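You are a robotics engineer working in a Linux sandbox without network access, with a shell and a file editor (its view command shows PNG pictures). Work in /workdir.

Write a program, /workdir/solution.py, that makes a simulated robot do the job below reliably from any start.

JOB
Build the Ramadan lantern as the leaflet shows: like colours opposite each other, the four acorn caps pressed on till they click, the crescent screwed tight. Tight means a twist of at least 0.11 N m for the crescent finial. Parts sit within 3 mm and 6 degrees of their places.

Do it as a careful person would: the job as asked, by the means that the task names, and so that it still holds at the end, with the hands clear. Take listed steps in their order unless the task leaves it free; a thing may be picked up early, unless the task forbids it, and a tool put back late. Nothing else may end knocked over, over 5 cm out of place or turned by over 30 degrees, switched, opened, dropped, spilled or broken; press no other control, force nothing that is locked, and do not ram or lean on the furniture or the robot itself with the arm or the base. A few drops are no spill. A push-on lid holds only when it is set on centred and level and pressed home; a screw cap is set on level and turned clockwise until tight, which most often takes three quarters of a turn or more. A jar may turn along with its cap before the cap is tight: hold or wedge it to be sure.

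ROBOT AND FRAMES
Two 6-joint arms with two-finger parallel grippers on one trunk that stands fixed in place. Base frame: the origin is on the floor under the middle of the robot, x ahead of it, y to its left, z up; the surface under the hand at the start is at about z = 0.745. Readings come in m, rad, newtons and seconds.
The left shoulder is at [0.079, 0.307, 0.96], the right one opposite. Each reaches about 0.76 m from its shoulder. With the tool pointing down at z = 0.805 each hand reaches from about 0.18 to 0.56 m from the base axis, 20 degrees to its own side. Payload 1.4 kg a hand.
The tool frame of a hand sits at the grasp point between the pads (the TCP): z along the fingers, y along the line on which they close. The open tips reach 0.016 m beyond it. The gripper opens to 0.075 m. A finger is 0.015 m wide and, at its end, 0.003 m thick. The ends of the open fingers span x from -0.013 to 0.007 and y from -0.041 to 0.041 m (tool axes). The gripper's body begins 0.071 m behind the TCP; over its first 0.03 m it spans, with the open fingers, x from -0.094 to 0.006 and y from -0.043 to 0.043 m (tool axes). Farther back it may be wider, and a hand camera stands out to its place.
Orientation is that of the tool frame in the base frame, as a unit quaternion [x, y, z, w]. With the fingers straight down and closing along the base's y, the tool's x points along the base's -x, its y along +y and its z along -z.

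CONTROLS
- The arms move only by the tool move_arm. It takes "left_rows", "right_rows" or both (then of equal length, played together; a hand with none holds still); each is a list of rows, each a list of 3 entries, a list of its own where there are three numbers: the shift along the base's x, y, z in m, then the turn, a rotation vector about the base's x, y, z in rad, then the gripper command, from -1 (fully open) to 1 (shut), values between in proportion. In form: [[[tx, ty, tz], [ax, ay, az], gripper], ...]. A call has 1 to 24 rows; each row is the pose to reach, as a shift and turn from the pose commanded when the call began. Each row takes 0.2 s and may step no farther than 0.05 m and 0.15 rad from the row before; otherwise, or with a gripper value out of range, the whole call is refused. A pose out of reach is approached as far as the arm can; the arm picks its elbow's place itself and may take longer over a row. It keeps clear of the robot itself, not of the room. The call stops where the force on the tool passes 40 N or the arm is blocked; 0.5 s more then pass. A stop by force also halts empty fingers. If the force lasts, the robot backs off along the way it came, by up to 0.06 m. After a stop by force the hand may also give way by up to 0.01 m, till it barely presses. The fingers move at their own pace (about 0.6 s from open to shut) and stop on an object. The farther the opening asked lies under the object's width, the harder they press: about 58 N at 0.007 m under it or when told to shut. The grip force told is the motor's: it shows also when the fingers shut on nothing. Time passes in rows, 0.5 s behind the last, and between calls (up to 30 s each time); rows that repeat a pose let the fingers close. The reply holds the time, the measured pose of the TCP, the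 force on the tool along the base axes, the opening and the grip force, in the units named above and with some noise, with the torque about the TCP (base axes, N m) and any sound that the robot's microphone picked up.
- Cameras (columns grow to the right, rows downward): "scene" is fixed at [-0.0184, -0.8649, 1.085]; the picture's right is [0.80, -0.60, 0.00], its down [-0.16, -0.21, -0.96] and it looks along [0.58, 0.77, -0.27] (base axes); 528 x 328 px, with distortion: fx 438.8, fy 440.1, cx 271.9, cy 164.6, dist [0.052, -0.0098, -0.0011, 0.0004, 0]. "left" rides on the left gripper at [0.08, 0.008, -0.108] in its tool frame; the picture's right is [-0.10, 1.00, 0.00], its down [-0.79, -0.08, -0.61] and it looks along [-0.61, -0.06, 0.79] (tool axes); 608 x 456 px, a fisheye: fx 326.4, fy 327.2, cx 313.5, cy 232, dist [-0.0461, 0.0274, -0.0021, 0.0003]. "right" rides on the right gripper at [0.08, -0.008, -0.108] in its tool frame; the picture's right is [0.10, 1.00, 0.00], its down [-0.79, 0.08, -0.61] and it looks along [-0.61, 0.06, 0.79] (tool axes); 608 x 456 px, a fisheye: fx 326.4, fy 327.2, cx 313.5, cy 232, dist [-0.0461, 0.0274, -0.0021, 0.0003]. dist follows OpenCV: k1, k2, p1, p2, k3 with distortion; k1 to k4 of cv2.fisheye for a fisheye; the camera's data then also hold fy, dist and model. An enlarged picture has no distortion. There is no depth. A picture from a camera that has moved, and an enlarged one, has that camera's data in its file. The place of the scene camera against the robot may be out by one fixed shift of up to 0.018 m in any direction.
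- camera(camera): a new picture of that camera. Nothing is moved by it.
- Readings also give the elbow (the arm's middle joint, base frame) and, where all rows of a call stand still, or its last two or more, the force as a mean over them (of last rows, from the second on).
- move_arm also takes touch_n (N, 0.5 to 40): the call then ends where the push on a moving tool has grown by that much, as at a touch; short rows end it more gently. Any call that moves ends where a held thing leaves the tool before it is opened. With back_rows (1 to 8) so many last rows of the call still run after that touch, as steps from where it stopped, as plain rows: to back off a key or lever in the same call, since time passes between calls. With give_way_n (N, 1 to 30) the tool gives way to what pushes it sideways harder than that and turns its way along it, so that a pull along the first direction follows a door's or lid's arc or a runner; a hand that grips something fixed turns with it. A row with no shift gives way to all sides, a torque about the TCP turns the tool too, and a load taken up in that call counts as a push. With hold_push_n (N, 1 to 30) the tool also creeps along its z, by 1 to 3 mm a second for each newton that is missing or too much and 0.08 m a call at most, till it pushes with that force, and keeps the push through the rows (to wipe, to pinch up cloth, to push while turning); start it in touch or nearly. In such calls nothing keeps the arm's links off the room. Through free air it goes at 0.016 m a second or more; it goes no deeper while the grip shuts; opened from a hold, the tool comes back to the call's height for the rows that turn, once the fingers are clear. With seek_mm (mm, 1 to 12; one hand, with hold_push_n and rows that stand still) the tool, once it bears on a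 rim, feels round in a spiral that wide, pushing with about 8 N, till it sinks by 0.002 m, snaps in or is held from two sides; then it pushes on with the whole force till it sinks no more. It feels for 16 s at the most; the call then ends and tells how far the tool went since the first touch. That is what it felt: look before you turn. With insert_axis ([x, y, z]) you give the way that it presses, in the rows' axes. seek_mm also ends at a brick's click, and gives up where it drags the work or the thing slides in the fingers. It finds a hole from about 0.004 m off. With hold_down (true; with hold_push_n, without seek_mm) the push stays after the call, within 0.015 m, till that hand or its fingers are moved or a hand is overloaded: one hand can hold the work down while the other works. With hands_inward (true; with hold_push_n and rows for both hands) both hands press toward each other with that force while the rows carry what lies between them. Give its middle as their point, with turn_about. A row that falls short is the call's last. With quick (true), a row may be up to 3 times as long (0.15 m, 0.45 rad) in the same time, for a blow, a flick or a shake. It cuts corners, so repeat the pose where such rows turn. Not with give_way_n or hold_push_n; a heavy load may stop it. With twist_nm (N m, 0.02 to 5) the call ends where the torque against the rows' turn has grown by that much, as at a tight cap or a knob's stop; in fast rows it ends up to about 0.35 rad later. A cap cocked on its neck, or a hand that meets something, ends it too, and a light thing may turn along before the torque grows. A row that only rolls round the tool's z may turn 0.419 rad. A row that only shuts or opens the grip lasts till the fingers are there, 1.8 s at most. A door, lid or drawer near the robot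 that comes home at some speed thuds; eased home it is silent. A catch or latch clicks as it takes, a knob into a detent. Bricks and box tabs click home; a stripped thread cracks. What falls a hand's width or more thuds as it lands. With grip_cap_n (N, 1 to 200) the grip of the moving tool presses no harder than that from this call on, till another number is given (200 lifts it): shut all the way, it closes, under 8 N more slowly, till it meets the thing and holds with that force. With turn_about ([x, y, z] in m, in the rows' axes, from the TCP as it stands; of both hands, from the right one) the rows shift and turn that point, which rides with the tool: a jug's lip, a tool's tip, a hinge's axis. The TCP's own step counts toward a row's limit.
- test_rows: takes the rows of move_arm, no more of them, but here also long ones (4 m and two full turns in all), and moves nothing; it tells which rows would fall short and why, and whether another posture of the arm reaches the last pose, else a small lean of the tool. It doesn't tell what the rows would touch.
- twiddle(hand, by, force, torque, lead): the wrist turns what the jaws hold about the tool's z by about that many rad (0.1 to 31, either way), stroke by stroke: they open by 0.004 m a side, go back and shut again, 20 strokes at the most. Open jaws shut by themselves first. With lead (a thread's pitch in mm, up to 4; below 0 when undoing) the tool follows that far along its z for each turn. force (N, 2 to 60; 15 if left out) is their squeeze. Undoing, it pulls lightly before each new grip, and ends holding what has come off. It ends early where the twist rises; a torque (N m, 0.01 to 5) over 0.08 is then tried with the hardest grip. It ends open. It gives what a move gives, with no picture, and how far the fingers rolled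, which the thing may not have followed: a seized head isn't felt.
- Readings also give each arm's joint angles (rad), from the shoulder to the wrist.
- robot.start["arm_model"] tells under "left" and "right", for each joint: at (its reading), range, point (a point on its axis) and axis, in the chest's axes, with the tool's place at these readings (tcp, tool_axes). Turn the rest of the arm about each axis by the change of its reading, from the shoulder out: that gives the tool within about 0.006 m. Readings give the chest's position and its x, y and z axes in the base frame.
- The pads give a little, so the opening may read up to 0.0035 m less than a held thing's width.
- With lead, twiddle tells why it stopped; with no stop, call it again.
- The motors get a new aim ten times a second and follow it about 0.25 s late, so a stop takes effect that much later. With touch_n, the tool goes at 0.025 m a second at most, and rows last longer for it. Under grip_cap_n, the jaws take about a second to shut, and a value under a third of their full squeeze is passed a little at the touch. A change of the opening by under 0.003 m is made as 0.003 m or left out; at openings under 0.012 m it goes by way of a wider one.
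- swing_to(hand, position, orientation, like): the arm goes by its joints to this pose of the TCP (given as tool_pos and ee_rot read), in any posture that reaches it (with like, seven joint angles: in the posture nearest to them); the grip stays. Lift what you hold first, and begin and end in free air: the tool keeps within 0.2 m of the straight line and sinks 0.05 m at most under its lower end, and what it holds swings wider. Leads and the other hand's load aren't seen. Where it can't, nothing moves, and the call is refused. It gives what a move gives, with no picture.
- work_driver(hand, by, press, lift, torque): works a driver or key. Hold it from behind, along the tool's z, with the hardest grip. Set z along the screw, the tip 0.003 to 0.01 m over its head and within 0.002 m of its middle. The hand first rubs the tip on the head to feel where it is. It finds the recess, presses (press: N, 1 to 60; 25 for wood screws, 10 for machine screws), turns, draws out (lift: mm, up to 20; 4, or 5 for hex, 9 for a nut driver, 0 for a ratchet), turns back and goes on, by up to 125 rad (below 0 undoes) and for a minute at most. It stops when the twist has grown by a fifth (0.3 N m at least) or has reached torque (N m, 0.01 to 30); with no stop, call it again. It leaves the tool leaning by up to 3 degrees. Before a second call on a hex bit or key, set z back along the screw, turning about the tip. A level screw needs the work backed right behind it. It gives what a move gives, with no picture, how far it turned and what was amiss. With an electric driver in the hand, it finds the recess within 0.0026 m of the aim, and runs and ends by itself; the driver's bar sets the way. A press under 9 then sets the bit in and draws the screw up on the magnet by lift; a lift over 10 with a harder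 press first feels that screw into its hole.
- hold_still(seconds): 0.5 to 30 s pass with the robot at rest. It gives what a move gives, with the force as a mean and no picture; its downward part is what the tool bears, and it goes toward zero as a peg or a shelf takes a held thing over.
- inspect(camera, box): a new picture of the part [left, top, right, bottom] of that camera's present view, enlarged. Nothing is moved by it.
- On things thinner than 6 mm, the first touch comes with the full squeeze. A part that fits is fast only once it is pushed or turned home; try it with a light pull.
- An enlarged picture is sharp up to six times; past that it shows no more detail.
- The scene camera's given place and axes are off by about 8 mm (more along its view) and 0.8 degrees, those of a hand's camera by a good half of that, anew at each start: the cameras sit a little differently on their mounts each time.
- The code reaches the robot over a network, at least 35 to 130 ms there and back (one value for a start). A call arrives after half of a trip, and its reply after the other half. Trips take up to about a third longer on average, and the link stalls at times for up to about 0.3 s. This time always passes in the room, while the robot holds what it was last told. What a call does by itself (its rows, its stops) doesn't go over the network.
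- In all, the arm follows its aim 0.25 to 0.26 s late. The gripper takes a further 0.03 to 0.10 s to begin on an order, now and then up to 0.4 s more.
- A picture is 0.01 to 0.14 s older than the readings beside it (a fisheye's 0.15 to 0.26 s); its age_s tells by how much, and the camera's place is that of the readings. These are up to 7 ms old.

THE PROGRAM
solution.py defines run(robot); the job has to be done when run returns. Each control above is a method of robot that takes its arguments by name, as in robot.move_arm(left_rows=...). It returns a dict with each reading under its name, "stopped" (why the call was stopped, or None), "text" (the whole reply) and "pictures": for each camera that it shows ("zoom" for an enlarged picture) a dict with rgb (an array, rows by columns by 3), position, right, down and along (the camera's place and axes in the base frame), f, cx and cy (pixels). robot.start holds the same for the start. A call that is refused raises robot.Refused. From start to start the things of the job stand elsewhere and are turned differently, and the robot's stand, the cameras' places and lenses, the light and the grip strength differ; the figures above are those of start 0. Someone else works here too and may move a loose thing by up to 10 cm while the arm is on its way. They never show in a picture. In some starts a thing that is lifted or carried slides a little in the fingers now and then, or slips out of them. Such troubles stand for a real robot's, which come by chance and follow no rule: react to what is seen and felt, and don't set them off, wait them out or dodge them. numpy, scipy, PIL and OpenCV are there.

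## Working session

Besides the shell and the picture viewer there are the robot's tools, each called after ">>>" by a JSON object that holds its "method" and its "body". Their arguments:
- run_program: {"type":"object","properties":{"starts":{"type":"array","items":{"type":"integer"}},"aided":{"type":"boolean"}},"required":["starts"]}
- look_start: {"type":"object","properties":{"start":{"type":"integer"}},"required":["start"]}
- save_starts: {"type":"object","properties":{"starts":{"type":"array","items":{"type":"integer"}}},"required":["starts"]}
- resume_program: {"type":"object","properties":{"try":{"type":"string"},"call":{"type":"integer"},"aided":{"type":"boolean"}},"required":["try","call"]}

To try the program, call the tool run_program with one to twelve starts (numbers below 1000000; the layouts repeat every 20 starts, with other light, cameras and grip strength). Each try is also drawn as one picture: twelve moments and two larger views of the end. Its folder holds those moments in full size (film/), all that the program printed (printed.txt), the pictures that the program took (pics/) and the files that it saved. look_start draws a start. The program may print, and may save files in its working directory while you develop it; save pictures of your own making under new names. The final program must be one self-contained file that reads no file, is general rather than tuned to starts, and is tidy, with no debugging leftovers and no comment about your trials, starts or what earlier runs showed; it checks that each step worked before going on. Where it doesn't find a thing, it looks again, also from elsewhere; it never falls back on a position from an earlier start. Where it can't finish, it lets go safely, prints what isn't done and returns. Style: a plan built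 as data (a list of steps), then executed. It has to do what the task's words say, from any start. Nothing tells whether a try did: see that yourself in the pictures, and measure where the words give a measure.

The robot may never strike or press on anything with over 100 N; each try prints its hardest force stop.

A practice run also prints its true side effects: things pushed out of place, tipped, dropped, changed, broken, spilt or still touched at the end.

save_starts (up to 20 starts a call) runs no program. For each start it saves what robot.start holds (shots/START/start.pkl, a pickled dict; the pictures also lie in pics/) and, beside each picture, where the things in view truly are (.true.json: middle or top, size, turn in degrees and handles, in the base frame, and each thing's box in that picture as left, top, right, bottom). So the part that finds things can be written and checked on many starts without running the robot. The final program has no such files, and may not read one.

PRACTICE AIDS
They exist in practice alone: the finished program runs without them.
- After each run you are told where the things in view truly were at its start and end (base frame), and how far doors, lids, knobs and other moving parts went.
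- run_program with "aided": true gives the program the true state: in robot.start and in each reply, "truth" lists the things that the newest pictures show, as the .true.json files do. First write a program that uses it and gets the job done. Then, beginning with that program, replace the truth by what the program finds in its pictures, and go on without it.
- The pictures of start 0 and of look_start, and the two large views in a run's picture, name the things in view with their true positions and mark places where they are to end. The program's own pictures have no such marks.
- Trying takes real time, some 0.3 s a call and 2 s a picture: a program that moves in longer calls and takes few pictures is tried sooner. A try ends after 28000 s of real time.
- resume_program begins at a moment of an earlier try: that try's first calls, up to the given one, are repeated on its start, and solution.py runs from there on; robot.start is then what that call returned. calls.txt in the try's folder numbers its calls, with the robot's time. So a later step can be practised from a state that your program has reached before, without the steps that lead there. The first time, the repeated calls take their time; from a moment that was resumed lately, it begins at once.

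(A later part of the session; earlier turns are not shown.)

>>> {"method": "run_program", "body": {"starts": [80,126,140,142,144,146,147,151,153,155,157,159]}}

```text
start 80: the program ran to its end; ended at 2441 s after 1055 calls; force stops 0; side effects: none; picture: runs/043_start80/film.png
truly, at the start (base frame, m): brass lantern base middle [0.446, -0.078, 0.805], turned -113.0 degrees; grooved pillar middle [0.349, 0.107, 0.797], turned -90.0 degrees; grooved pillar middle [0.413, 0.107, 0.797], turned -90.0 degrees; grooved pillar middle [0.477, 0.107, 0.797], turned -90.0 degrees; grooved pillar middle [0.541, 0.107, 0.797], turned -90.0 degrees; red glass pane middle [0.385, 0.307, 0.794], turned -90.0 degrees; green glass pane middle [0.385, 0.202, 0.794], turned -90.0 degrees; green glass pane middle [0.505, 0.307, 0.794], turned -90.0 degrees; red glass pane middle [0.505, 0.202, 0.794], turned -90.0 degrees; candle holder middle [0.436, -0.394, 0.759], turned 167.0 degrees; battery candle middle [0.374, -0.35, 0.781], turned 69.0 degrees; lantern top plate middle [0.487, -0.303, 0.758], turned -90.0 degrees; lantern dome middle [0.541, -0.486, 0.786], turned -128.0 degrees; acorn cap middle [0.313, -0.367, 0.757], turned 33.0 degrees; acorn cap middle [0.354, -0.397, 0.757], turned 136.0 degrees; acorn cap middle [0.611, -0.35, 0.752], turned 13.0 degrees
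truly, at the end (base frame, m): brass lantern base middle [0.353, -0.03, 0.805], turned -168.0 degrees; grooved pillar middle [0.384, 0.018, 0.804], turned -79.0 degrees; grooved pillar middle [0.4, -0.061, 0.804], turned -169.0 degrees; grooved pillar middle [0.305, 0.001, 0.804], turned -78.0 degrees; grooved pillar middle [0.322, -0.077, 0.804], turned -168.0 degrees; red glass pane middle [0.392, -0.021, 0.806], turned 102.0 degrees; green glass pane middle [0.361, -0.069, 0.806], turned 12.0 degrees; green glass pane middle [0.345, 0.01, 0.806], turned 12.0 degrees; red glass pane middle [0.314, -0.037, 0.806], turned -78.0 degrees; candle holder middle [0.352, -0.031, 0.766], turned -71.0 degrees; battery candle middle [0.352, -0.031, 0.791], turned 161.0 degrees; lantern top plate middle [0.353, -0.03, 0.86], turned -79.0 degrees; lantern dome middle [0.353, -0.03, 0.896], turned -171.0 degrees; acorn cap middle [0.322, -0.077, 0.865], turned -44.0 degrees; acorn cap middle [0.384, 0.018, 0.865], turned -83.0 degrees; acorn cap middle [0.306, 0.001, 0.865], turned 3.0 degrees
The lantern is built.

start 126: the program ran to its end; ended at 2723 s after 1145 calls; force stops 0; side effects: none; picture: runs/043_start126/film.png
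truly, at the start (base frame, m): brass lantern base middle [0.413, 0.035, 0.805], turned -65.0 degrees; grooved pillar middle [0.349, 0.207, 0.797], turned -90.0 degrees; grooved pillar middle [0.413, 0.207, 0.797], turned -90.0 degrees; grooved pillar middle [0.477, 0.207, 0.797], turned -90.0 degrees; grooved pillar middle [0.541, 0.207, 0.797], turned -90.0 degrees; red glass pane middle [0.385, 0.407, 0.794], turned -90.0 degrees; green glass pane middle [0.385, 0.302, 0.794], turned -90.0 degrees; green glass pane middle [0.505, 0.407, 0.794], turned -90.0 degrees; red glass pane middle [0.505, 0.302, 0.794], turned -90.0 degrees; candle holder middle [0.323, -0.32, 0.759], turned 7.0 degrees; battery candle middle [0.504, -0.405, 0.781], turned -178.0 degrees; lantern top plate middle [0.439, -0.204, 0.758], turned -4.0 degrees; lantern dome middle [0.43, -0.319, 0.786], turned -160.0 degrees; acorn cap middle [0.529, -0.205, 0.757], turned -77.0 degrees; acorn cap middle [0.558, -0.275, 0.757], turned -128.0 degrees; acorn cap middle [0.565, -0.349, 0.757], turned 3.0 degrees
truly, at the end (base frame, m): brass lantern base middle [0.346, 0.023, 0.805], turned -8.0 degrees; grooved pillar middle [0.392, 0.057, 0.804], turned -99.0 degrees; grooved pillar middle [0.38, -0.022, 0.804], turned -99.0 degrees; grooved pillar middle [0.312, 0.069, 0.804], turned -8.0 degrees; grooved pillar middle [0.301, -0.01, 0.804], turned 172.0 degrees; red glass pane middle [0.386, 0.018, 0.806], turned 82.0 degrees; green glass pane middle [0.34, -0.016, 0.806], turned 171.0 degrees; green glass pane middle [0.352, 0.063, 0.806], turned 172.0 degrees; red glass pane middle [0.306, 0.029, 0.806], turned 82.0 degrees; lantern top plate middle [0.346, 0.023, 0.86], turned -99.0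 degrees; lantern dome middle [0.346, 0.023, 0.896], turned -101.0 degrees; acorn cap middle [0.38, -0.022, 0.865], turned -92.0 degrees; acorn cap middle [0.301, -0.011, 0.865], turned -172.0 degrees; acorn cap middle [0.313, 0.069, 0.865], turned 106.0 degrees; acorn cap middle [0.392, 0.057, 0.865], turned -99.0 degrees; crescent finial middle [0.346, 0.023, 0.948], turned 76.0 degrees
While trying to stand the candle in the holder: the candle does not sit in its place
While trying to slide a red pane into the grooves: the red pane is not in the fingers as it should be
The lantern is built.

start 140: the program ran to its end; ended at 2321 s after 1007 calls; force stops 0; side effects: none; picture: runs/043_start140/film.png
truly, at the start (base frame, m): brass lantern base middle [0.446, -0.078, 0.805], turned -113.0 degrees; grooved pillar middle [0.349, 0.107, 0.797], turned -90.0 degrees; grooved pillar middle [0.413, 0.107, 0.797], turned -90.0 degrees; grooved pillar middle [0.477, 0.107, 0.797], turned -90.0 degrees; grooved pillar middle [0.541, 0.107, 0.797], turned -90.0 degrees; red glass pane middle [0.385, 0.307, 0.794], turned -90.0 degrees; green glass pane middle [0.385, 0.202, 0.794], turned -90.0 degrees; green glass pane middle [0.505, 0.307, 0.794], turned -90.0 degrees; red glass pane middle [0.505, 0.202, 0.794], turned -90.0 degrees; candle holder middle [0.436, -0.394, 0.759], turned 167.0 degrees; battery candle middle [0.374, -0.35, 0.781], turned 69.0 degrees; lantern top plate middle [0.487, -0.303, 0.758], turned -90.0 degrees; lantern dome middle [0.541, -0.486, 0.786], turned -128.0 degrees; acorn cap middle [0.313, -0.367, 0.757], turned 33.0 degrees; acorn cap middle [0.354, -0.397, 0.757], turned 136.0 degrees; acorn cap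 middle [0.611, -0.35, 0.752], turned 13.0 degrees
truly, at the end (base frame, m): brass lantern base middle [0.295, -0.061, 0.805], turned -169.0 degrees; grooved pillar middle [0.327, -0.014, 0.804], turned -169.0 degrees; grooved pillar middle [0.342, -0.093, 0.804], turned -171.0 degrees; grooved pillar middle [0.248, -0.028, 0.804], turned -79.0 degrees; grooved pillar middle [0.263, -0.107, 0.804], turned -169.0 degrees; red glass pane middle [0.335, -0.053, 0.806], turned 101.0 degrees; green glass pane middle [0.302, -0.1, 0.806], turned 11.0 degrees; green glass pane middle [0.288, -0.021, 0.806], turned 10.0 degrees; red glass pane middle [0.255, -0.068, 0.806], turned -79.0 degrees; lantern top plate middle [0.295, -0.061, 0.86], turned -81.0 degrees; lantern dome middle [0.295, -0.061, 0.896], turned 98.0 degrees; acorn cap middle [0.342, -0.093, 0.865], turned -24.0 degrees; acorn cap middle [0.327, -0.014, 0.865], turned -119.0 degrees; acorn cap middle [0.263, -0.107, 0.865], turned -60.0 degrees; acorn cap middle [0.248, -0.029, 0.865], turned 165.0 degrees; crescent finial middle [0.295, -0.061, 0.948], turned -173.0 degrees
While trying to set the candle holder into the base: the lantern is not where it was
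The lantern is built.

start 142: the program ran to its end; ended at 2966 s after 1238 calls; force stops 0; side effects: none; picture: runs/043_start142/film.png
truly, at the start (base frame, m): brass lantern base middle [0.485, 0.102, 0.805], turned -65.0 degrees; grooved pillar middle [0.391, 0.317, 0.797], turned -93.0 degrees; grooved pillar middle [0.455, 0.314, 0.797], turned -93.0 degrees; grooved pillar middle [0.518, 0.31, 0.797], turned -93.0 degrees; grooved pillar middle [0.582, 0.307, 0.797], turned -93.0 degrees; red glass pane middle [0.438, 0.515, 0.794], turned -93.0 degrees; green glass pane middle [0.432, 0.41, 0.794], turned -93.0 degrees; green glass pane middle [0.557, 0.508, 0.794], turned -93.0 degrees; red glass pane middle [0.552, 0.404, 0.794], turned -93.0 degrees; candle holder middle [0.439, -0.145, 0.759], turned -31.0 degrees; battery candle middle [0.372, -0.166, 0.781], turned -64.0 degrees; lantern top plate middle [0.545, -0.093, 0.758], turned -90.0 degrees; lantern dome middle [0.565, -0.208, 0.786], turned -90.0 degrees; acorn cap middle [0.595, -0.284, 0.757], turned 121.0 degrees; acorn cap middle [0.451, -0.085, 0.757], turned 121.0 degrees; acorn cap middle [0.37, -0.302, 0.757], turned -115.0 degrees
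truly, at the end (base frame, m): brass lantern base middle [0.381, 0.071, 0.805], turned -7.0 degrees; grooved pillar middle [0.425, 0.107, 0.804], turned 173.0 degrees; grooved pillar middle [0.415, 0.027, 0.804], turned -97.0 degrees; grooved pillar middle [0.345, 0.116, 0.804], turned -97.0 degrees; grooved pillar middle [0.336, 0.036, 0.804], turned -97.0 degrees; red glass pane middle [0.34, 0.077, 0.806], turned 83.0 degrees; green glass pane middle [0.376, 0.032, 0.806], turned 174.0 degrees; green glass pane middle [0.385, 0.111, 0.806], turned 173.0 degrees; red glass pane middle [0.42, 0.066, 0.806], turned 83.0 degrees; candle holder middle [0.38, 0.07, 0.766], turned 3.0 degrees; battery candle middle [0.38, 0.07, 0.791], turned -71.0 degrees; lantern top plate middle [0.38, 0.071, 0.86], turned -8.0 degrees; lantern dome middle [0.381, 0.071, 0.896], turned -9.0 degrees; acorn cap middle [0.416, 0.027, 0.865], turned -50.0 degrees; acorn cap middle [0.345, 0.115, 0.865], turned 141.0 degrees; acorn cap middle [0.336, 0.036, 0.865], turned -140.0 degrees
While trying to slide a red pane into the grooves: the red pane is not in the fingers as it should be
While trying to slide a red pane into the grooves: the red pane is not in the fingers as it should be
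While trying to slide a red pane into the grooves: the red pane is not in the fingers as it should be
While trying to slide a red pane into the grooves: the red pane does not go in
The lantern is built.

start 144: the program ran to its end; ended at 2437 s after 1057 calls; force stops 0; side effects: none; picture: runs/043_start144/film.png
truly, at the start (base frame, m): brass lantern base middle [0.45, 0.057, 0.805], turned -107.0 degrees; grooved pillar middle [0.299, 0.257, 0.797], turned -90.0 degrees; grooved pillar middle [0.363, 0.257, 0.797], turned -90.0 degrees; grooved pillar middle [0.427, 0.257, 0.797], turned -90.0 degrees; grooved pillar middle [0.491, 0.257, 0.797], turned -90.0 degrees; red glass pane middle [0.335, 0.457, 0.794], turned -90.0 degrees; green glass pane middle [0.335, 0.352, 0.794], turned -90.0 degrees; green glass pane middle [0.455, 0.457, 0.794], turned -90.0 degrees; red glass pane middle [0.455, 0.352, 0.794], turned -90.0 degrees; candle holder middle [0.292, -0.134, 0.759], turned 86.0 degrees; battery candle middle [0.352, -0.091, 0.781], turned -136.0 degrees; lantern top plate middle [0.443, -0.148, 0.758], turned -92.0 degrees; lantern dome middle [0.493, -0.284, 0.786], turned 52.0 degrees; acorn cap middle [0.313, -0.289, 0.757], turned -121.0 degrees; acorn cap middle [0.322, -0.352, 0.757], turned 158.0 degrees; acorn cap middle [0.286, -0.226, 0.757], turned 136.0 degrees
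truly, at the end (base frame, m): brass lantern base middle [0.39, 0.019, 0.805], turned -98.0 degrees; grooved pillar middle [0.356, 0.065, 0.804], turned -8.0 degrees; grooved pillar middle [0.435, 0.053, 0.804], turned -99.0 degrees; grooved pillar middle [0.344, -0.015, 0.804], turned -99.0 degrees; grooved pillar middle [0.423, -0.026, 0.804], turned -99.0 degrees; red glass pane middle [0.429, 0.014, 0.806], turned 82.0 degrees; green glass pane middle [0.384, -0.02, 0.806], turned 172.0 degrees; green glass pane middle [0.395, 0.059, 0.806], turned 172.0 degrees; red glass pane middle [0.35, 0.026, 0.806], turned 82.0 degrees; lantern top plate middle [0.39, 0.019, 0.86], turned -100.0 degrees; lantern dome middle [0.39, 0.019, 0.896], turned 169.0 degrees; acorn cap middle [0.424, -0.026, 0.865], turned -136.0 degrees; acorn cap middle [0.344, -0.015, 0.865], turned 142.0 degrees; acorn cap middle [0.435, 0.053, 0.865], turned -100.0 degrees; acorn cap middle [0.356, 0.065, 0.865], turned -126.0 degrees; crescent finial middle [0.39, 0.019, 0.948], turned 169.0 degrees
While trying to lay the top plate over the rods: the top plate does not go in
The lantern is built.

start 146: the program ran to its end; ended at 2421 s after 1191 calls; force stops 0; side effects: none; picture: runs/043_start146/film.png
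truly, at the start (base frame, m): brass lantern base middle [0.413, 0.035, 0.805], turned -65.0 degrees; grooved pillar middle [0.349, 0.207, 0.797], turned -90.0 degrees; grooved pillar middle [0.413, 0.207, 0.797], turned -90.0 degrees; grooved pillar middle [0.477, 0.207, 0.797], turned -90.0 degrees; grooved pillar middle [0.541, 0.207, 0.797], turned -90.0 degrees; red glass pane middle [0.385, 0.407, 0.794], turned -90.0 degrees; green glass pane middle [0.385, 0.302, 0.794], turned -90.0 degrees; green glass pane middle [0.505, 0.407, 0.794], turned -90.0 degrees; red glass pane middle [0.505, 0.302, 0.794], turned -90.0 degrees; candle holder middle [0.323, -0.32, 0.759], turned 7.0 degrees; battery candle middle [0.504, -0.405, 0.781], turned -178.0 degrees; lantern top plate middle [0.439, -0.204, 0.758], turned -4.0 degrees; lantern dome middle [0.43, -0.319, 0.786], turned -160.0 degrees; acorn cap middle [0.529, -0.205, 0.757], turned -77.0 degrees; acorn cap middle [0.558, -0.275, 0.757], turned -128.0 degrees; acorn cap middle [0.565, -0.349, 0.757], turned 3.0 degrees
truly, at the end (base frame, m): brass lantern base middle [0.346, 0.025, 0.805], turned -9.0 degrees; grooved pillar middle [0.391, 0.058, 0.805], turned -99.0 degrees; grooved pillar middle [0.379, -0.021, 0.804], turned -99.0 degrees; grooved pillar middle [0.312, 0.071, 0.804], turned -99.0 degrees; grooved pillar middle [0.3, -0.008, 0.805], turned 172.0 degrees; red glass pane middle [0.306, 0.031, 0.806], turned 82.0 degrees; green glass pane middle [0.34, -0.014, 0.806], turned 171.0 degrees; green glass pane middle [0.351, 0.065, 0.806], turned 171.0 degrees; lantern top plate middle [0.345, 0.025, 0.86], turned -98.0 degrees; lantern dome middle [0.407, -0.401, 0.775], turned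 96.0 degrees; acorn cap middle [0.379, -0.021, 0.865], turned -85.0 degrees; acorn cap middle [0.3, -0.009, 0.865], turned -162.0 degrees; acorn cap middle [0.312, 0.07, 0.865], turned 17.0 degrees; acorn cap middle [0.391, 0.058, 0.865], turned -43.0 degrees; crescent finial middle [0.332, -0.176, 0.756], turned -108.0 degrees; fittings tray middle [0.425, -0.283, 0.751], turned -84.0 degrees
While trying to slide a red pane into the grooves: the fingers missed the red pane
While trying to press acorn cap 4 onto its rod: the fingers missed the acorn cap
While trying to set the dome into the collar: the right arm was stopped: stopped in row 9 (right hand): the held thing left the tool; the commanded pose is now the measured one
While trying to set the dome into the collar: the dome is not in the fingers as it should be
While trying to set the dome into the collar: the dome is not in the fingers as it should be
While trying to set the dome into the collar: the right arm was stopped: stopped in row 6 (right hand): the held thing left the tool; the commanded pose is now the measured one
While trying to set the dome into the collar: the dome is not where it was
While trying to set the dome into the collar: the dome is not where it was
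While trying to set the dome into the collar: the dome is not where it was
While trying to set the dome into the collar: the dome is not where it was
While trying to set the dome into the collar: the dome is not where it was
While trying to set the dome into the collar: the dome is not where it was
Giving up, since 10 tries have failed. Not done:
- set the dome into the collar
- screw the crescent onto the dome

start 147: the program ran to its end; ended at 2531 s after 1104 calls; force stops 0; side effects: none; picture: runs/043_start147/film.png
truly, at the start (base frame, m): brass lantern base middle [0.384, -0.045, 0.805], turned -104.0 degrees; grooved pillar middle [0.299, 0.161, 0.797], turned -91.0 degrees; grooved pillar middle [0.363, 0.16, 0.797], turned -91.0 degrees; grooved pillar middle [0.427, 0.158, 0.797], turned -91.0 degrees; grooved pillar middle [0.491, 0.157, 0.797], turned -91.0 degrees; red glass pane middle [0.339, 0.36, 0.794], turned -91.0 degrees; green glass pane middle [0.337, 0.255, 0.794], turned -91.0 degrees; green glass pane middle [0.459, 0.358, 0.794], turned -91.0 degrees; red glass pane middle [0.457, 0.253, 0.794], turned -91.0 degrees; candle holder middle [0.289, -0.218, 0.759], turned -115.0 degrees; battery candle middle [0.326, -0.413, 0.781], turned 157.0 degrees; lantern top plate middle [0.408, -0.221, 0.758], turned -87.0 degrees; lantern dome middle [0.47, -0.349, 0.786], turned -87.0 degrees; acorn cap middle [0.408, -0.373, 0.757], turned 81.0 degrees; acorn cap middle [0.406, -0.439, 0.757], turned 90.0 degrees; acorn cap middle [0.483, -0.414, 0.757], turned -82.0 degrees
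truly, at the end (base frame, m): brass lantern base middle [0.347, 0.01, 0.805], turned -94.0 degrees; grooved pillar middle [0.309, 0.053, 0.804], turned -4.0 degrees; grooved pillar middle [0.389, 0.048, 0.804], turned -5.0 degrees; grooved pillar middle [0.384, -0.032, 0.804], turned -94.0 degrees; grooved pillar middle [0.304, -0.027, 0.805], turned 178.0 degrees; red glass pane middle [0.386, 0.008, 0.806], turned 87.0 degrees; green glass pane middle [0.344, -0.03, 0.806], turned -4.0 degrees; green glass pane middle [0.349, 0.051, 0.806], turned 176.0 degrees; red glass pane middle [0.306, 0.014, 0.806], turned -94.0 degrees; lantern top plate middle [0.347, 0.01, 0.86], turned 175.0 degrees; lantern dome middle [0.347, 0.01, 0.897], turned -96.0 degrees; acorn cap middle [0.31, 0.053, 0.865], turned 50.0 degrees; acorn cap middle [0.304, -0.027, 0.865], turned -112.0 degrees; acorn cap middle [0.389, 0.048, 0.865], turned -29.0 degrees; acorn cap middle [0.384, -0.032, 0.865], turned -131.0 degrees; crescent finial middle [0.347, 0.01, 0.948], turned 174.0 degrees
While trying to screw the crescent onto the dome: the right arm was stopped: stopped in row 7 (right hand): the held thing left the tool; the commanded pose is now the measured one
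The lantern is built.

start 151: the program ran to its end; ended at 2761 s after 1209 calls; force stops 0; side effects: none; picture: runs/043_start151/film.png
truly, at the start (base frame, m): brass lantern base middle [0.503, 0.124, 0.805], turned -68.0 degrees; grooved pillar middle [0.4, 0.305, 0.797], turned -88.0 degrees; grooved pillar middle [0.464, 0.307, 0.797], turned -88.0 degrees; grooved pillar middle [0.528, 0.308, 0.797], turned -88.0 degrees; grooved pillar middle [0.592, 0.31, 0.797], turned -88.0 degrees; red glass pane middle [0.43, 0.506, 0.794], turned -88.0 degrees; green glass pane middle [0.433, 0.401, 0.794], turned -88.0 degrees; green glass pane middle [0.55, 0.509, 0.794], turned -88.0 degrees; red glass pane middle [0.553, 0.404, 0.794], turned -88.0 degrees; candle holder middle [0.397, -0.045, 0.759], turned 26.0 degrees; battery candle middle [0.46, -0.101, 0.781], turned 15.0 degrees; lantern top plate middle [0.559, -0.075, 0.758], turned -4.0 degrees; lantern dome middle [0.603, -0.251, 0.786], turned 30.0 degrees; acorn cap middle [0.445, -0.303, 0.757], turned 20.0 degrees; acorn cap middle [0.489, -0.24, 0.757], turned 117.0 degrees; acorn cap middle [0.398, -0.18, 0.757], turned -11.0 degrees
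truly, at the end (base frame, m): brass lantern base middle [0.361, 0.077, 0.805], turned -87.0 degrees; grooved pillar middle [0.403, 0.04, 0.804], turned -87.0 degrees; grooved pillar middle [0.319, 0.116, 0.804], turned 93.0 degrees; grooved pillar middle [0.323, 0.036, 0.804], turned -177.0 degrees; green glass pane middle [0.363, 0.038, 0.806], turned -177.0 degrees; red glass pane middle [0.321, 0.076, 0.806], turned 92.0 degrees; lantern top plate middle [0.361, 0.077, 0.86], turned 92.0 degrees; lantern dome middle [0.361, 0.077, 0.896], turned 90.0 degrees; acorn cap middle [0.323, 0.036, 0.865], turned -137.0 degrees; acorn cap middle [0.319, 0.115, 0.865], turned 111.0 degrees; acorn cap middle [0.399, 0.119, 0.865], turned 24.0 degrees; acorn cap middle [0.403, 0.039, 0.865], turned -58.0 degrees; crescent finial middle [0.361, 0.077, 0.948], turned -180.0 degrees; pane tray middle [0.493, 0.417, 0.758], turned -88.0 degrees; fittings tray middle [0.497, -0.163, 0.751], turned -90.0 degrees
While trying to look over the table: the left arm's views of the base do not agree
While trying to lay the top plate over the rods: the right arm was stopped: stopped in row 9 (right hand): the held thing left the tool; the commanded pose is now the measured one
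The lantern is built.

start 153: the program ran to its end; ended at 2545 s after 1064 calls; force stops 0; side effects: none; picture: runs/043_start153/film.png
truly, at the start (base frame, m): brass lantern base middle [0.4, 0.106, 0.805], turned -94.0 degrees; grooved pillar middle [0.302, 0.305, 0.797], turned -89.0 degrees; grooved pillar middle [0.366, 0.307, 0.797], turned -89.0 degrees; grooved pillar middle [0.43, 0.308, 0.797], turned -89.0 degrees; grooved pillar middle [0.494, 0.309, 0.797], turned -89.0 degrees; red glass pane middle [0.333, 0.506, 0.794], turned -89.0 degrees; green glass pane middle [0.336, 0.401, 0.794], turned -89.0 degrees; green glass pane middle [0.453, 0.509, 0.794], turned -89.0 degrees; red glass pane middle [0.456, 0.404, 0.794], turned -89.0 degrees; candle holder middle [0.305, -0.056, 0.759], turned -89.0 degrees; battery candle middle [0.336, -0.158, 0.781], turned 146.0 degrees; lantern top plate middle [0.468, -0.087, 0.758], turned -179.0 degrees; lantern dome middle [0.464, -0.197, 0.786], turned -89.0 degrees; acorn cap middle [0.272, -0.266, 0.757], turned 4.0 degrees; acorn cap middle [0.403, -0.183, 0.757], turned 78.0 degrees; acorn cap middle [0.465, -0.268, 0.757], turned -48.0 degrees
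truly, at the end (base frame, m): brass lantern base middle [0.372, 0.076, 0.805], turned -88.0 degrees; grooved pillar middle [0.331, 0.116, 0.804], turned 2.0 degrees; grooved pillar middle [0.411, 0.118, 0.804], turned -88.0 degrees; grooved pillar middle [0.413, 0.038, 0.804], turned -89.0 degrees; grooved pillar middle [0.333, 0.035, 0.804], turned -178.0 degrees; red glass pane middle [0.412, 0.078, 0.806], turned 92.0 degrees; green glass pane middle [0.374, 0.037, 0.806], turned -178.0 degrees; green glass pane middle [0.371, 0.117, 0.806], turned -178.0 degrees; red glass pane middle [0.332, 0.075, 0.806], turned 92.0 degrees; lantern top plate middle [0.372, 0.076, 0.86], turned -89.0 degrees; lantern dome middle [0.372, 0.076, 0.896], turned -1.0 degrees; acorn cap middle [0.331, 0.115, 0.865], turned -83.0 degrees; acorn cap middle [0.414, 0.038, 0.865], turned -120.0 degrees; acorn cap middle [0.411, 0.118, 0.865], turned -10.0 degrees; acorn cap middle [0.334, 0.035, 0.865], turned -78.0 degrees; crescent finial middle [0.372, 0.076, 0.948], turned 176.0 degrees
The lantern is built.

start 155: the program ran to its end; ended at 2498 s after 1068 calls; force stops 0; side effects: none; picture: runs/043_start155/film.png
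truly, at the start (base frame, m): brass lantern base middle [0.428, -0.008, 0.805], turned -84.0 degrees; grooved pillar middle [0.349, 0.207, 0.797], turned -90.0 degrees; grooved pillar middle [0.413, 0.207, 0.797], turned -90.0 degrees; grooved pillar middle [0.477, 0.207, 0.797], turned -90.0 degrees; grooved pillar middle [0.541, 0.207, 0.797], turned -90.0 degrees; red glass pane middle [0.385, 0.407, 0.794], turned -90.0 degrees; green glass pane middle [0.385, 0.302, 0.794], turned -90.0 degrees; green glass pane middle [0.505, 0.407, 0.794], turned -90.0 degrees; red glass pane middle [0.505, 0.302, 0.794], turned -90.0 degrees; candle holder middle [0.391, -0.15, 0.759], turned 92.0 degrees; battery candle middle [0.37, -0.211, 0.781], turned 86.0 degrees; lantern top plate middle [0.494, -0.186, 0.758], turned -91.0 degrees; lantern dome middle [0.511, -0.301, 0.786], turned -91.0 degrees; acorn cap middle [0.454, -0.275, 0.757], turned 136.0 degrees; acorn cap middle [0.442, -0.334, 0.757], turned 25.0 degrees; acorn cap middle [0.32, -0.334, 0.757], turned -155.0 degrees
truly, at the end (base frame, m): brass lantern base middle [0.351, 0.025, 0.805], turned -82.0 degrees; grooved pillar middle [0.385, 0.071, 0.804], turned 8.0 degrees; grooved pillar middle [0.396, -0.009, 0.804], turned -172.0 degrees; grooved pillar middle [0.305, 0.06, 0.804], turned -172.0 degrees; grooved pillar middle [0.316, -0.02, 0.804], turned -172.0 degrees; red glass pane middle [0.39, 0.031, 0.806], turned 98.0 degrees; green glass pane middle [0.356, -0.014, 0.806], turned -172.0 degrees; green glass pane middle [0.345, 0.065, 0.806], turned -172.0 degrees; red glass pane middle [0.311, 0.02, 0.806], turned -82.0 degrees; lantern top plate middle [0.351, 0.025, 0.86], turned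 -83.0 degrees; lantern dome middle [0.351, 0.025, 0.896], turned -174.0 degrees; acorn cap middle [0.385, 0.07, 0.865], turned -19.0 degrees; acorn cap middle [0.317, -0.02, 0.865], turned -108.0 degrees; acorn cap middle [0.396, -0.009, 0.865], turned -114.0 degrees; acorn cap middle [0.305, 0.059, 0.865], turned 167.0 degrees; crescent finial middle [0.351, 0.025, 0.948], turned 7.0 degrees
The lantern is built.

start 157: the program ran to its end; ended at 2595 s after 1139 calls; force stops 0; side effects: none; picture: runs/043_start157/film.png
truly, at the start (base frame, m): brass lantern base middle [0.473, 0.092, 0.805], turned -73.0 degrees; grooved pillar middle [0.349, 0.257, 0.797], turned -90.0 degrees; grooved pillar middle [0.413, 0.257, 0.797], turned -90.0 degrees; grooved pillar middle [0.477, 0.257, 0.797], turned -90.0 degrees; grooved pillar middle [0.541, 0.257, 0.797], turned -90.0 degrees; red glass pane middle [0.385, 0.457, 0.794], turned -90.0 degrees; green glass pane middle [0.385, 0.352, 0.794], turned -90.0 degrees; green glass pane middle [0.505, 0.457, 0.794], turned -90.0 degrees; red glass pane middle [0.505, 0.352, 0.794], turned -90.0 degrees; candle holder middle [0.33, -0.256, 0.759], turned 99.0 degrees; battery candle middle [0.611, -0.272, 0.776], turned 72.0 degrees; lantern top plate middle [0.475, -0.154, 0.758], turned -92.0 degrees; lantern dome middle [0.484, -0.256, 0.786], turned -5.0 degrees; acorn cap middle [0.599, -0.318, 0.752], turned 13.0 degrees; acorn cap middle [0.416, -0.335, 0.757], turned -59.0 degrees; acorn cap middle [0.391, -0.234, 0.757], turned -172.0 degrees
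truly, at the end (base frame, m): brass lantern base middle [0.347, 0.035, 0.805], turned -6.0 degrees; grooved pillar middle [0.382, -0.009, 0.804], turned -96.0 degrees; grooved pillar middle [0.311, 0.079, 0.804], turned 174.0 degrees; grooved pillar middle [0.303, -0.001, 0.804], turned 174.0 degrees; green glass pane middle [0.343, -0.005, 0.806], turned 174.0 degrees; green glass pane middle [0.35, 0.075, 0.806], turned 174.0 degrees; red glass pane middle [0.307, 0.039, 0.806], turned 84.0 degrees; lantern top plate middle [0.347, 0.035, 0.86], turned 173.0 degrees; lantern dome middle [0.347, 0.035, 0.896], turned -8.0 degrees; acorn cap middle [0.303, -0.001, 0.865], turned -111.0 degrees; acorn cap middle [0.391, 0.07, 0.865], turned -126.0 degrees; acorn cap middle [0.311, 0.079, 0.865], turned 40.0 degrees; acorn cap middle [0.382, -0.009, 0.865], turned -129.0 degrees; crescent finial middle [0.347, 0.035, 0.948], turned 172.0 degrees; pane tray middle [0.445, 0.367, 0.758], turned -90.0 degrees; fittings tray middle [0.443, -0.212, 0.751], turned -90.0 degrees
While trying to stand the candle in the holder: the candle cannot be set down as it is held
While trying to stand the candle in the holder: the candle cannot be set down as it is held
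While trying to stand the candle in the holder: the candle cannot be set down as it is held
While trying to slide a red pane into the grooves: the red pane does not go in
While trying to lay the top plate over the rods: the right arm was stopped: stopped in row 5 (right hand): the held thing left the tool; the commanded pose is now the measured one
The lantern is built.

start 159: the program ran to its end; ended at 2628 s after 1115 calls; force stops 0; side effects: none; picture: runs/043_start159/film.png
truly, at the start (base frame, m): brass lantern base middle [0.444, 0.152, 0.805], turned -83.0 degrees; grooved pillar middle [0.351, 0.317, 0.797], turned -90.0 degrees; grooved pillar middle [0.415, 0.318, 0.797], turned -90.0 degrees; grooved pillar middle [0.479, 0.318, 0.797], turned -90.0 degrees; grooved pillar middle [0.543, 0.319, 0.797], turned -90.0 degrees; red glass pane middle [0.386, 0.518, 0.794], turned -90.0 degrees; green glass pane middle [0.387, 0.413, 0.794], turned -90.0 degrees; green glass pane middle [0.506, 0.518, 0.794], turned -90.0 degrees; red glass pane middle [0.507, 0.413, 0.794], turned -90.0 degrees; candle holder middle [0.381, -0.112, 0.759], turned -173.0 degrees; battery candle middle [0.364, -0.194, 0.781], turned 87.0 degrees; lantern top plate middle [0.489, -0.112, 0.758], turned -87.0 degrees; lantern dome middle [0.515, -0.225, 0.786], turned -87.0 degrees; acorn cap middle [0.443, -0.26, 0.757], turned -170.0 degrees; acorn cap middle [0.332, -0.27, 0.757], turned 142.0 degrees; acorn cap middle [0.45, -0.296, 0.757], turned -72.0 degrees
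truly, at the end (base frame, m): brass lantern base middle [0.354, 0.053, 0.805], turned -84.0 degrees; grooved pillar middle [0.389, 0.097, 0.804], turned -84.0 degrees; grooved pillar middle [0.399, 0.018, 0.804], turned -84.0 degrees; grooved pillar middle [0.31, 0.088, 0.804], turned -174.0 degrees; grooved pillar middle [0.319, 0.009, 0.804], turned -173.0 degrees; green glass pane middle [0.36, 0.013, 0.806], turned -174.0 degrees; green glass pane middle [0.349, 0.093, 0.806], turned -174.0 degrees; red glass pane middle [0.314, 0.048, 0.806], turned 96.0 degrees; lantern top plate middle [0.354, 0.053, 0.86], turned 5.0 degrees; lantern dome middle [0.354, 0.053, 0.896], turned -86.0 degrees; acorn cap middle [0.31, 0.088, 0.865], turned 53.0 degrees; acorn cap middle [0.39, 0.097, 0.865], turned 48.0 degrees; acorn cap middle [0.319, 0.009, 0.865], turned -115.0 degrees; acorn cap middle [0.398, 0.017, 0.865], turned -86.0 degrees; crescent finial middle [0.354, 0.053, 0.948], turned -176.0 degrees; pane tray middle [0.446, 0.428, 0.758], turned -90.0 degrees
While trying to lay the top plate over the rods: the right arm was stopped: stopped in row 7 (right hand): the held thing left the tool; the commanded pose is now the measured one
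The lantern is built.
```

```bash
cd /workdir && cmp solution.py dev/final_043.py && echo same; ls runs | tail -14; wc solution.py; cat /tmp/inner5.py; cat dev/mont.py
```

```text
same
041_start138
042_start126
043_start126
043_start140
043_start142
043_start144
043_start146
043_start147
043_start151
043_start153
043_start155
043_start157
043_start159
043_start80
  2479  15140 124834 solution.py
import glob,os,cv2,numpy as np,json
ends={73:(.405,.085),75:(.351,.025),77:(.351,.029),79:(.355,.053),84:(.337,.028),87:(.346,.017),90:(.355,.026),96:(.366,.032),102:(.373,.076),105:(.372,-.01),111:(.356,.089)}
out=[]
for s,(x,y) in ends.items():
    c=[]
    for f in glob.glob(f'runs/038_start{s}/pics/*_zoom.png'):
        n=int(os.path.basename(f).split('_')[0])
        if not 350<n<900: continue
        j=json.load(open(f[:-4]+'.json'))
        v=np.array([x,y,.81])-j['position']; z=v@j['along']
        u=j['cx']+j['f']*(v@j['right'])/z; w=j['cy']+j['f']*(v@j['down'])/z
        if z<=0 or not(30<u<578 and 30<w<578): continue
        h=cv2.cvtColor(cv2.resize(cv2.imread(f),(152,152)),cv2.COLOR_BGR2HSV).astype(int)
        red=(((h[...,0]<6)|(h[...,0]>170))&(h[...,1]>140)&(h[...,2]>50)).sum()
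        green=((h[...,0]>45)&(h[...,0]<85)&(h[...,1]>110)&(h[...,2]>30)).sum()
        a,b=int(u/4),int(w/4)
        pale=(h[max(b-7,0):b+7,max(a-7,0):a+7,1]<90).mean()
        c.append((min(red,green)*(pale>.3),f))
    out.append(max(c)[1])
print(*out)
import sys,glob
from PIL import Image, ImageDraw
def mont(files,out,cols=2,scale=1.0,label=True):
    ims=[Image.open(x).convert('RGB') for x in files]
    ims=[m.resize((int(m.width*scale),int(m.height*scale)),Image.LANCZOS) for m in ims]
    w=max(m.width for m in ims);h=max(m.height for m in ims)
    W=Image.new('RGB',(w*cols,h*((len(ims)+cols-1)//cols)))
    for i,m in enumerate(ims):
        if label: ImageDraw.Draw(m).text((3,3),files[i].split('/')[-1][:-4],fill=(255,255,0))
        W.paste(m,((i%cols)*w,(i//cols)*h))
    W.save(out)
if __name__=='__main__':
    mont(sys.argv[3:],'/tmp/m.png',int(sys.argv[1]),float(sys.argv[2]))
```

```bash
cd /workdir && ls runs/043_start146 runs/043_start146/film; ls runs/043_start146/pics | tail -30; cat runs/043_start146/printed.txt | tail -30
```

```text
runs/043_start146:
calls.txt
film
film.png
pics
printed.txt
solution.py

runs/043_start146/film:
00_0s.png
01_56s.png
02_125s.png
03_213s.png
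04_340s.png
05_527s.png
06_827s.png
07_1026s.png
08_1270s.png
09_1572s.png
10_2040s.png
11_2421s.png
960_left.json
960_left.png
962_zoom.json
962_zoom.png
971_right.json
971_right.png
973_right.json
973_right.png
975_right.json
975_right.png
977_right.json
977_right.png
979_right.json
979_right.png
981_right.json
981_right.png
983_right.json
983_right.png
986_right.json
986_right.png
988_right.json
988_right.png
991_left.json
991_left.png
993_left.json
993_left.png
996_left.json
996_left.png
998_left.json
998_left.png
While trying to slide a red pane into the grooves: the fingers missed the red pane
While trying to press acorn cap 4 onto its rod: the fingers missed the acorn cap
While trying to set the dome into the collar: the right arm was stopped: stopped in row 9 (right hand): the held thing left the tool; the commanded pose is now the measured one
While trying to set the dome into the collar: the dome is not in the fingers as it should be
While trying to set the dome into the collar: the dome is not in the fingers as it should be
While trying to set the dome into the collar: the right arm was stopped: stopped in row 6 (right hand): the held thing left the tool; the commanded pose is now the measured one
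While trying to set the dome into the collar: the dome is not where it was
While trying to set the dome into the collar: the dome is not where it was
While trying to set the dome into the collar: the dome is not where it was
While trying to set the dome into the collar: the dome is not where it was
While trying to set the dome into the collar: the dome is not where it was
While trying to set the dome into the collar: the dome is not where it was
Giving up, since 10 tries have failed. Not done:
- set the dome into the collar
- screw the crescent onto the dome
```

```bash
cd /workdir && python3 dev/mont.py 4 0.55 $(for d in runs/043_start*; do echo $d/pics/$(ls $d/pics | grep png | sort -n | tail -2 | head -1); done); ls -d runs/043_start*
```

```text
runs/043_start126
runs/043_start140
runs/043_start142
runs/043_start144
runs/043_start146
runs/043_start147
runs/043_start151
runs/043_start153
runs/043_start155
runs/043_start157
runs/043_start159
runs/043_start80
```

View /tmp/m.png

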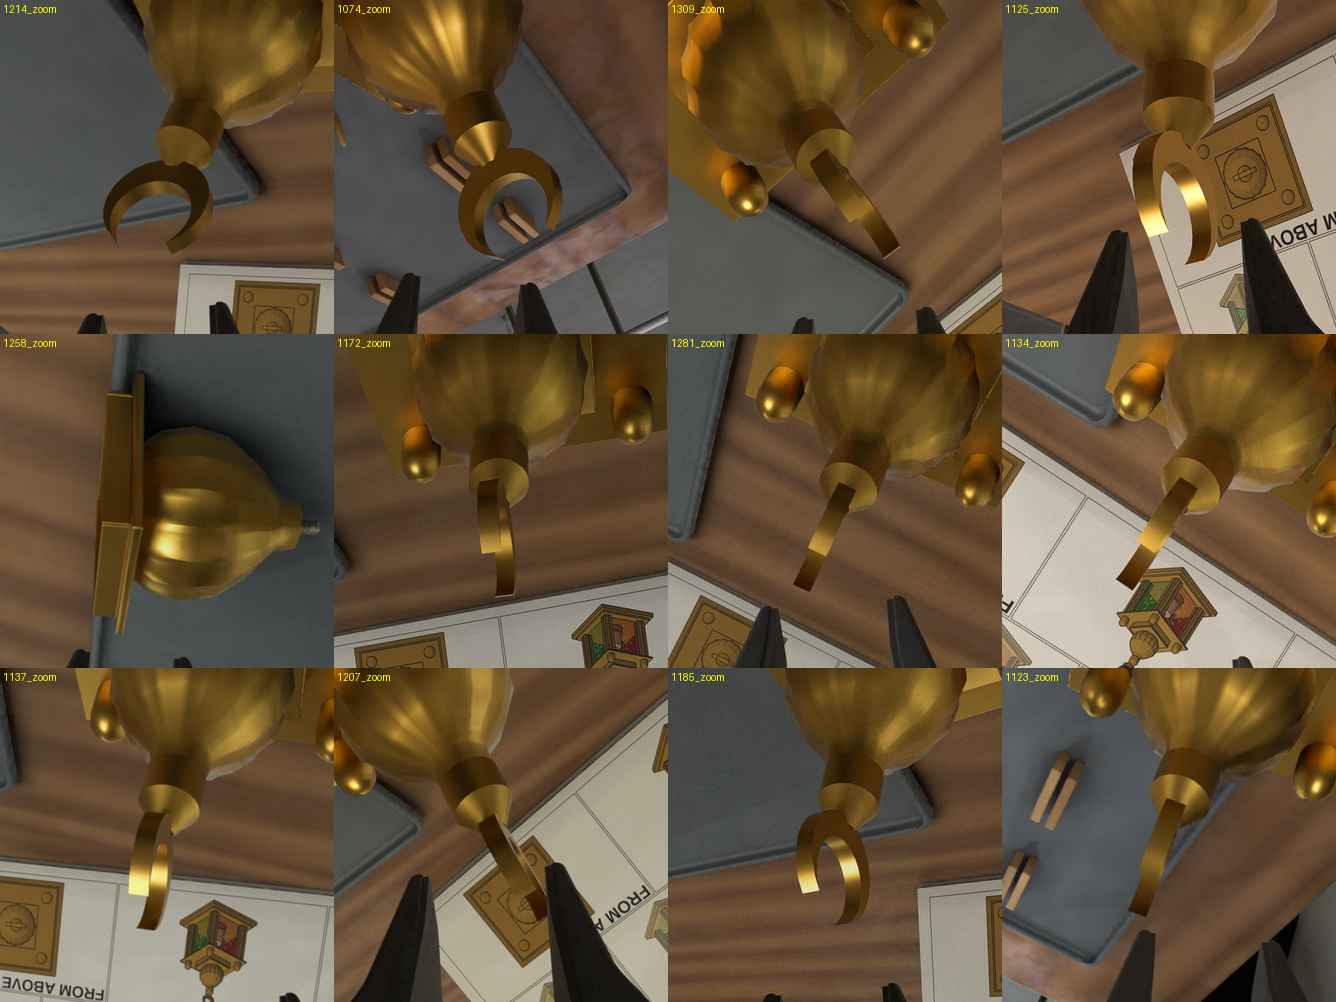

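View /workdir/runs/043_start146/film.png

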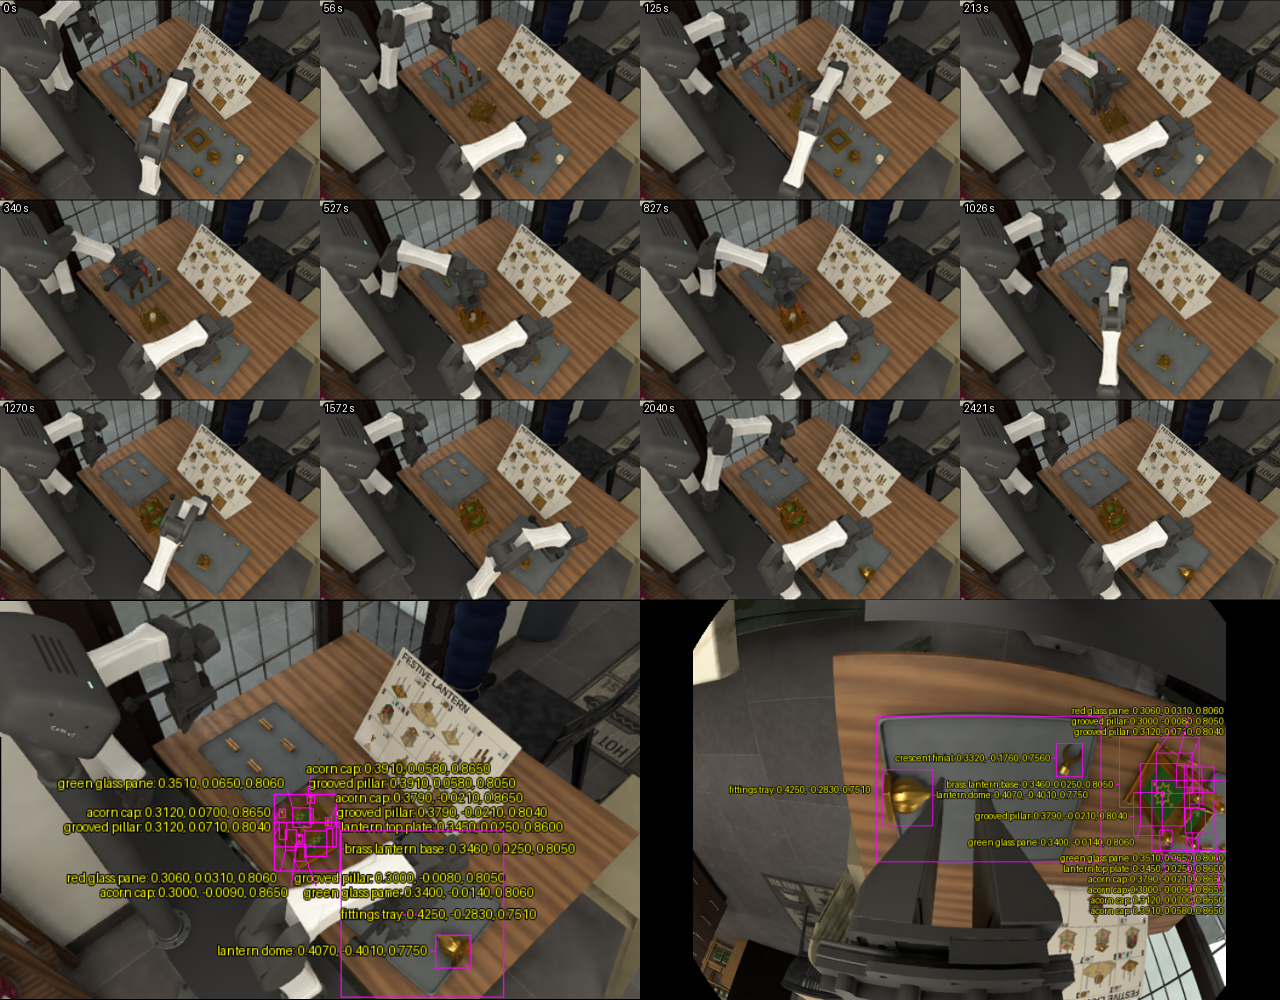

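```bash
cd /workdir && export OMP_NUM_THREADS=1 OPENBLAS_NUM_THREADS=1 && sed -e 's/^ends=.*/ends={80:(.353,-.03),126:(.346,.023),140:(.295,-.061),142:(.381,.071),144:(.39,.019),147:(.347,.01),151:(.361,.077),153:(.372,.076),155:(.351,.025),157:(.347,.035),159:(.354,.053)}/' -e 's/038_/043_/' /tmp/inner5.py > /tmp/inner6.py && F=$(python3 /tmp/inner6.py) && echo $F && python3 dev/mont.py 4 0.55 $F && cp /tmp/m.png /tmp/m_inner.png; python3 dev/mont.py 2 1.0 runs/043_start80/film/11_* runs/043_start142/film/11_* $(for s in 80 142; do d=runs/043_start$s; echo $d/pics/$(ls $d/pics | grep -E '(right|left).png' | sort -n | tail -1); done); cp /tmp/m.png /tmp/m_end.png
```

```text
runs/043_start80/pics/417_zoom.png runs/043_start126/pics/462_zoom.png runs/043_start140/pics/431_zoom.png runs/043_start142/pics/574_zoom.png runs/043_start144/pics/407_zoom.png runs/043_start147/pics/410_zoom.png runs/043_start151/pics/468_zoom.png runs/043_start153/pics/419_zoom.png runs/043_start155/pics/435_zoom.png runs/043_start157/pics/456_zoom.png runs/043_start159/pics/419_zoom.png
```

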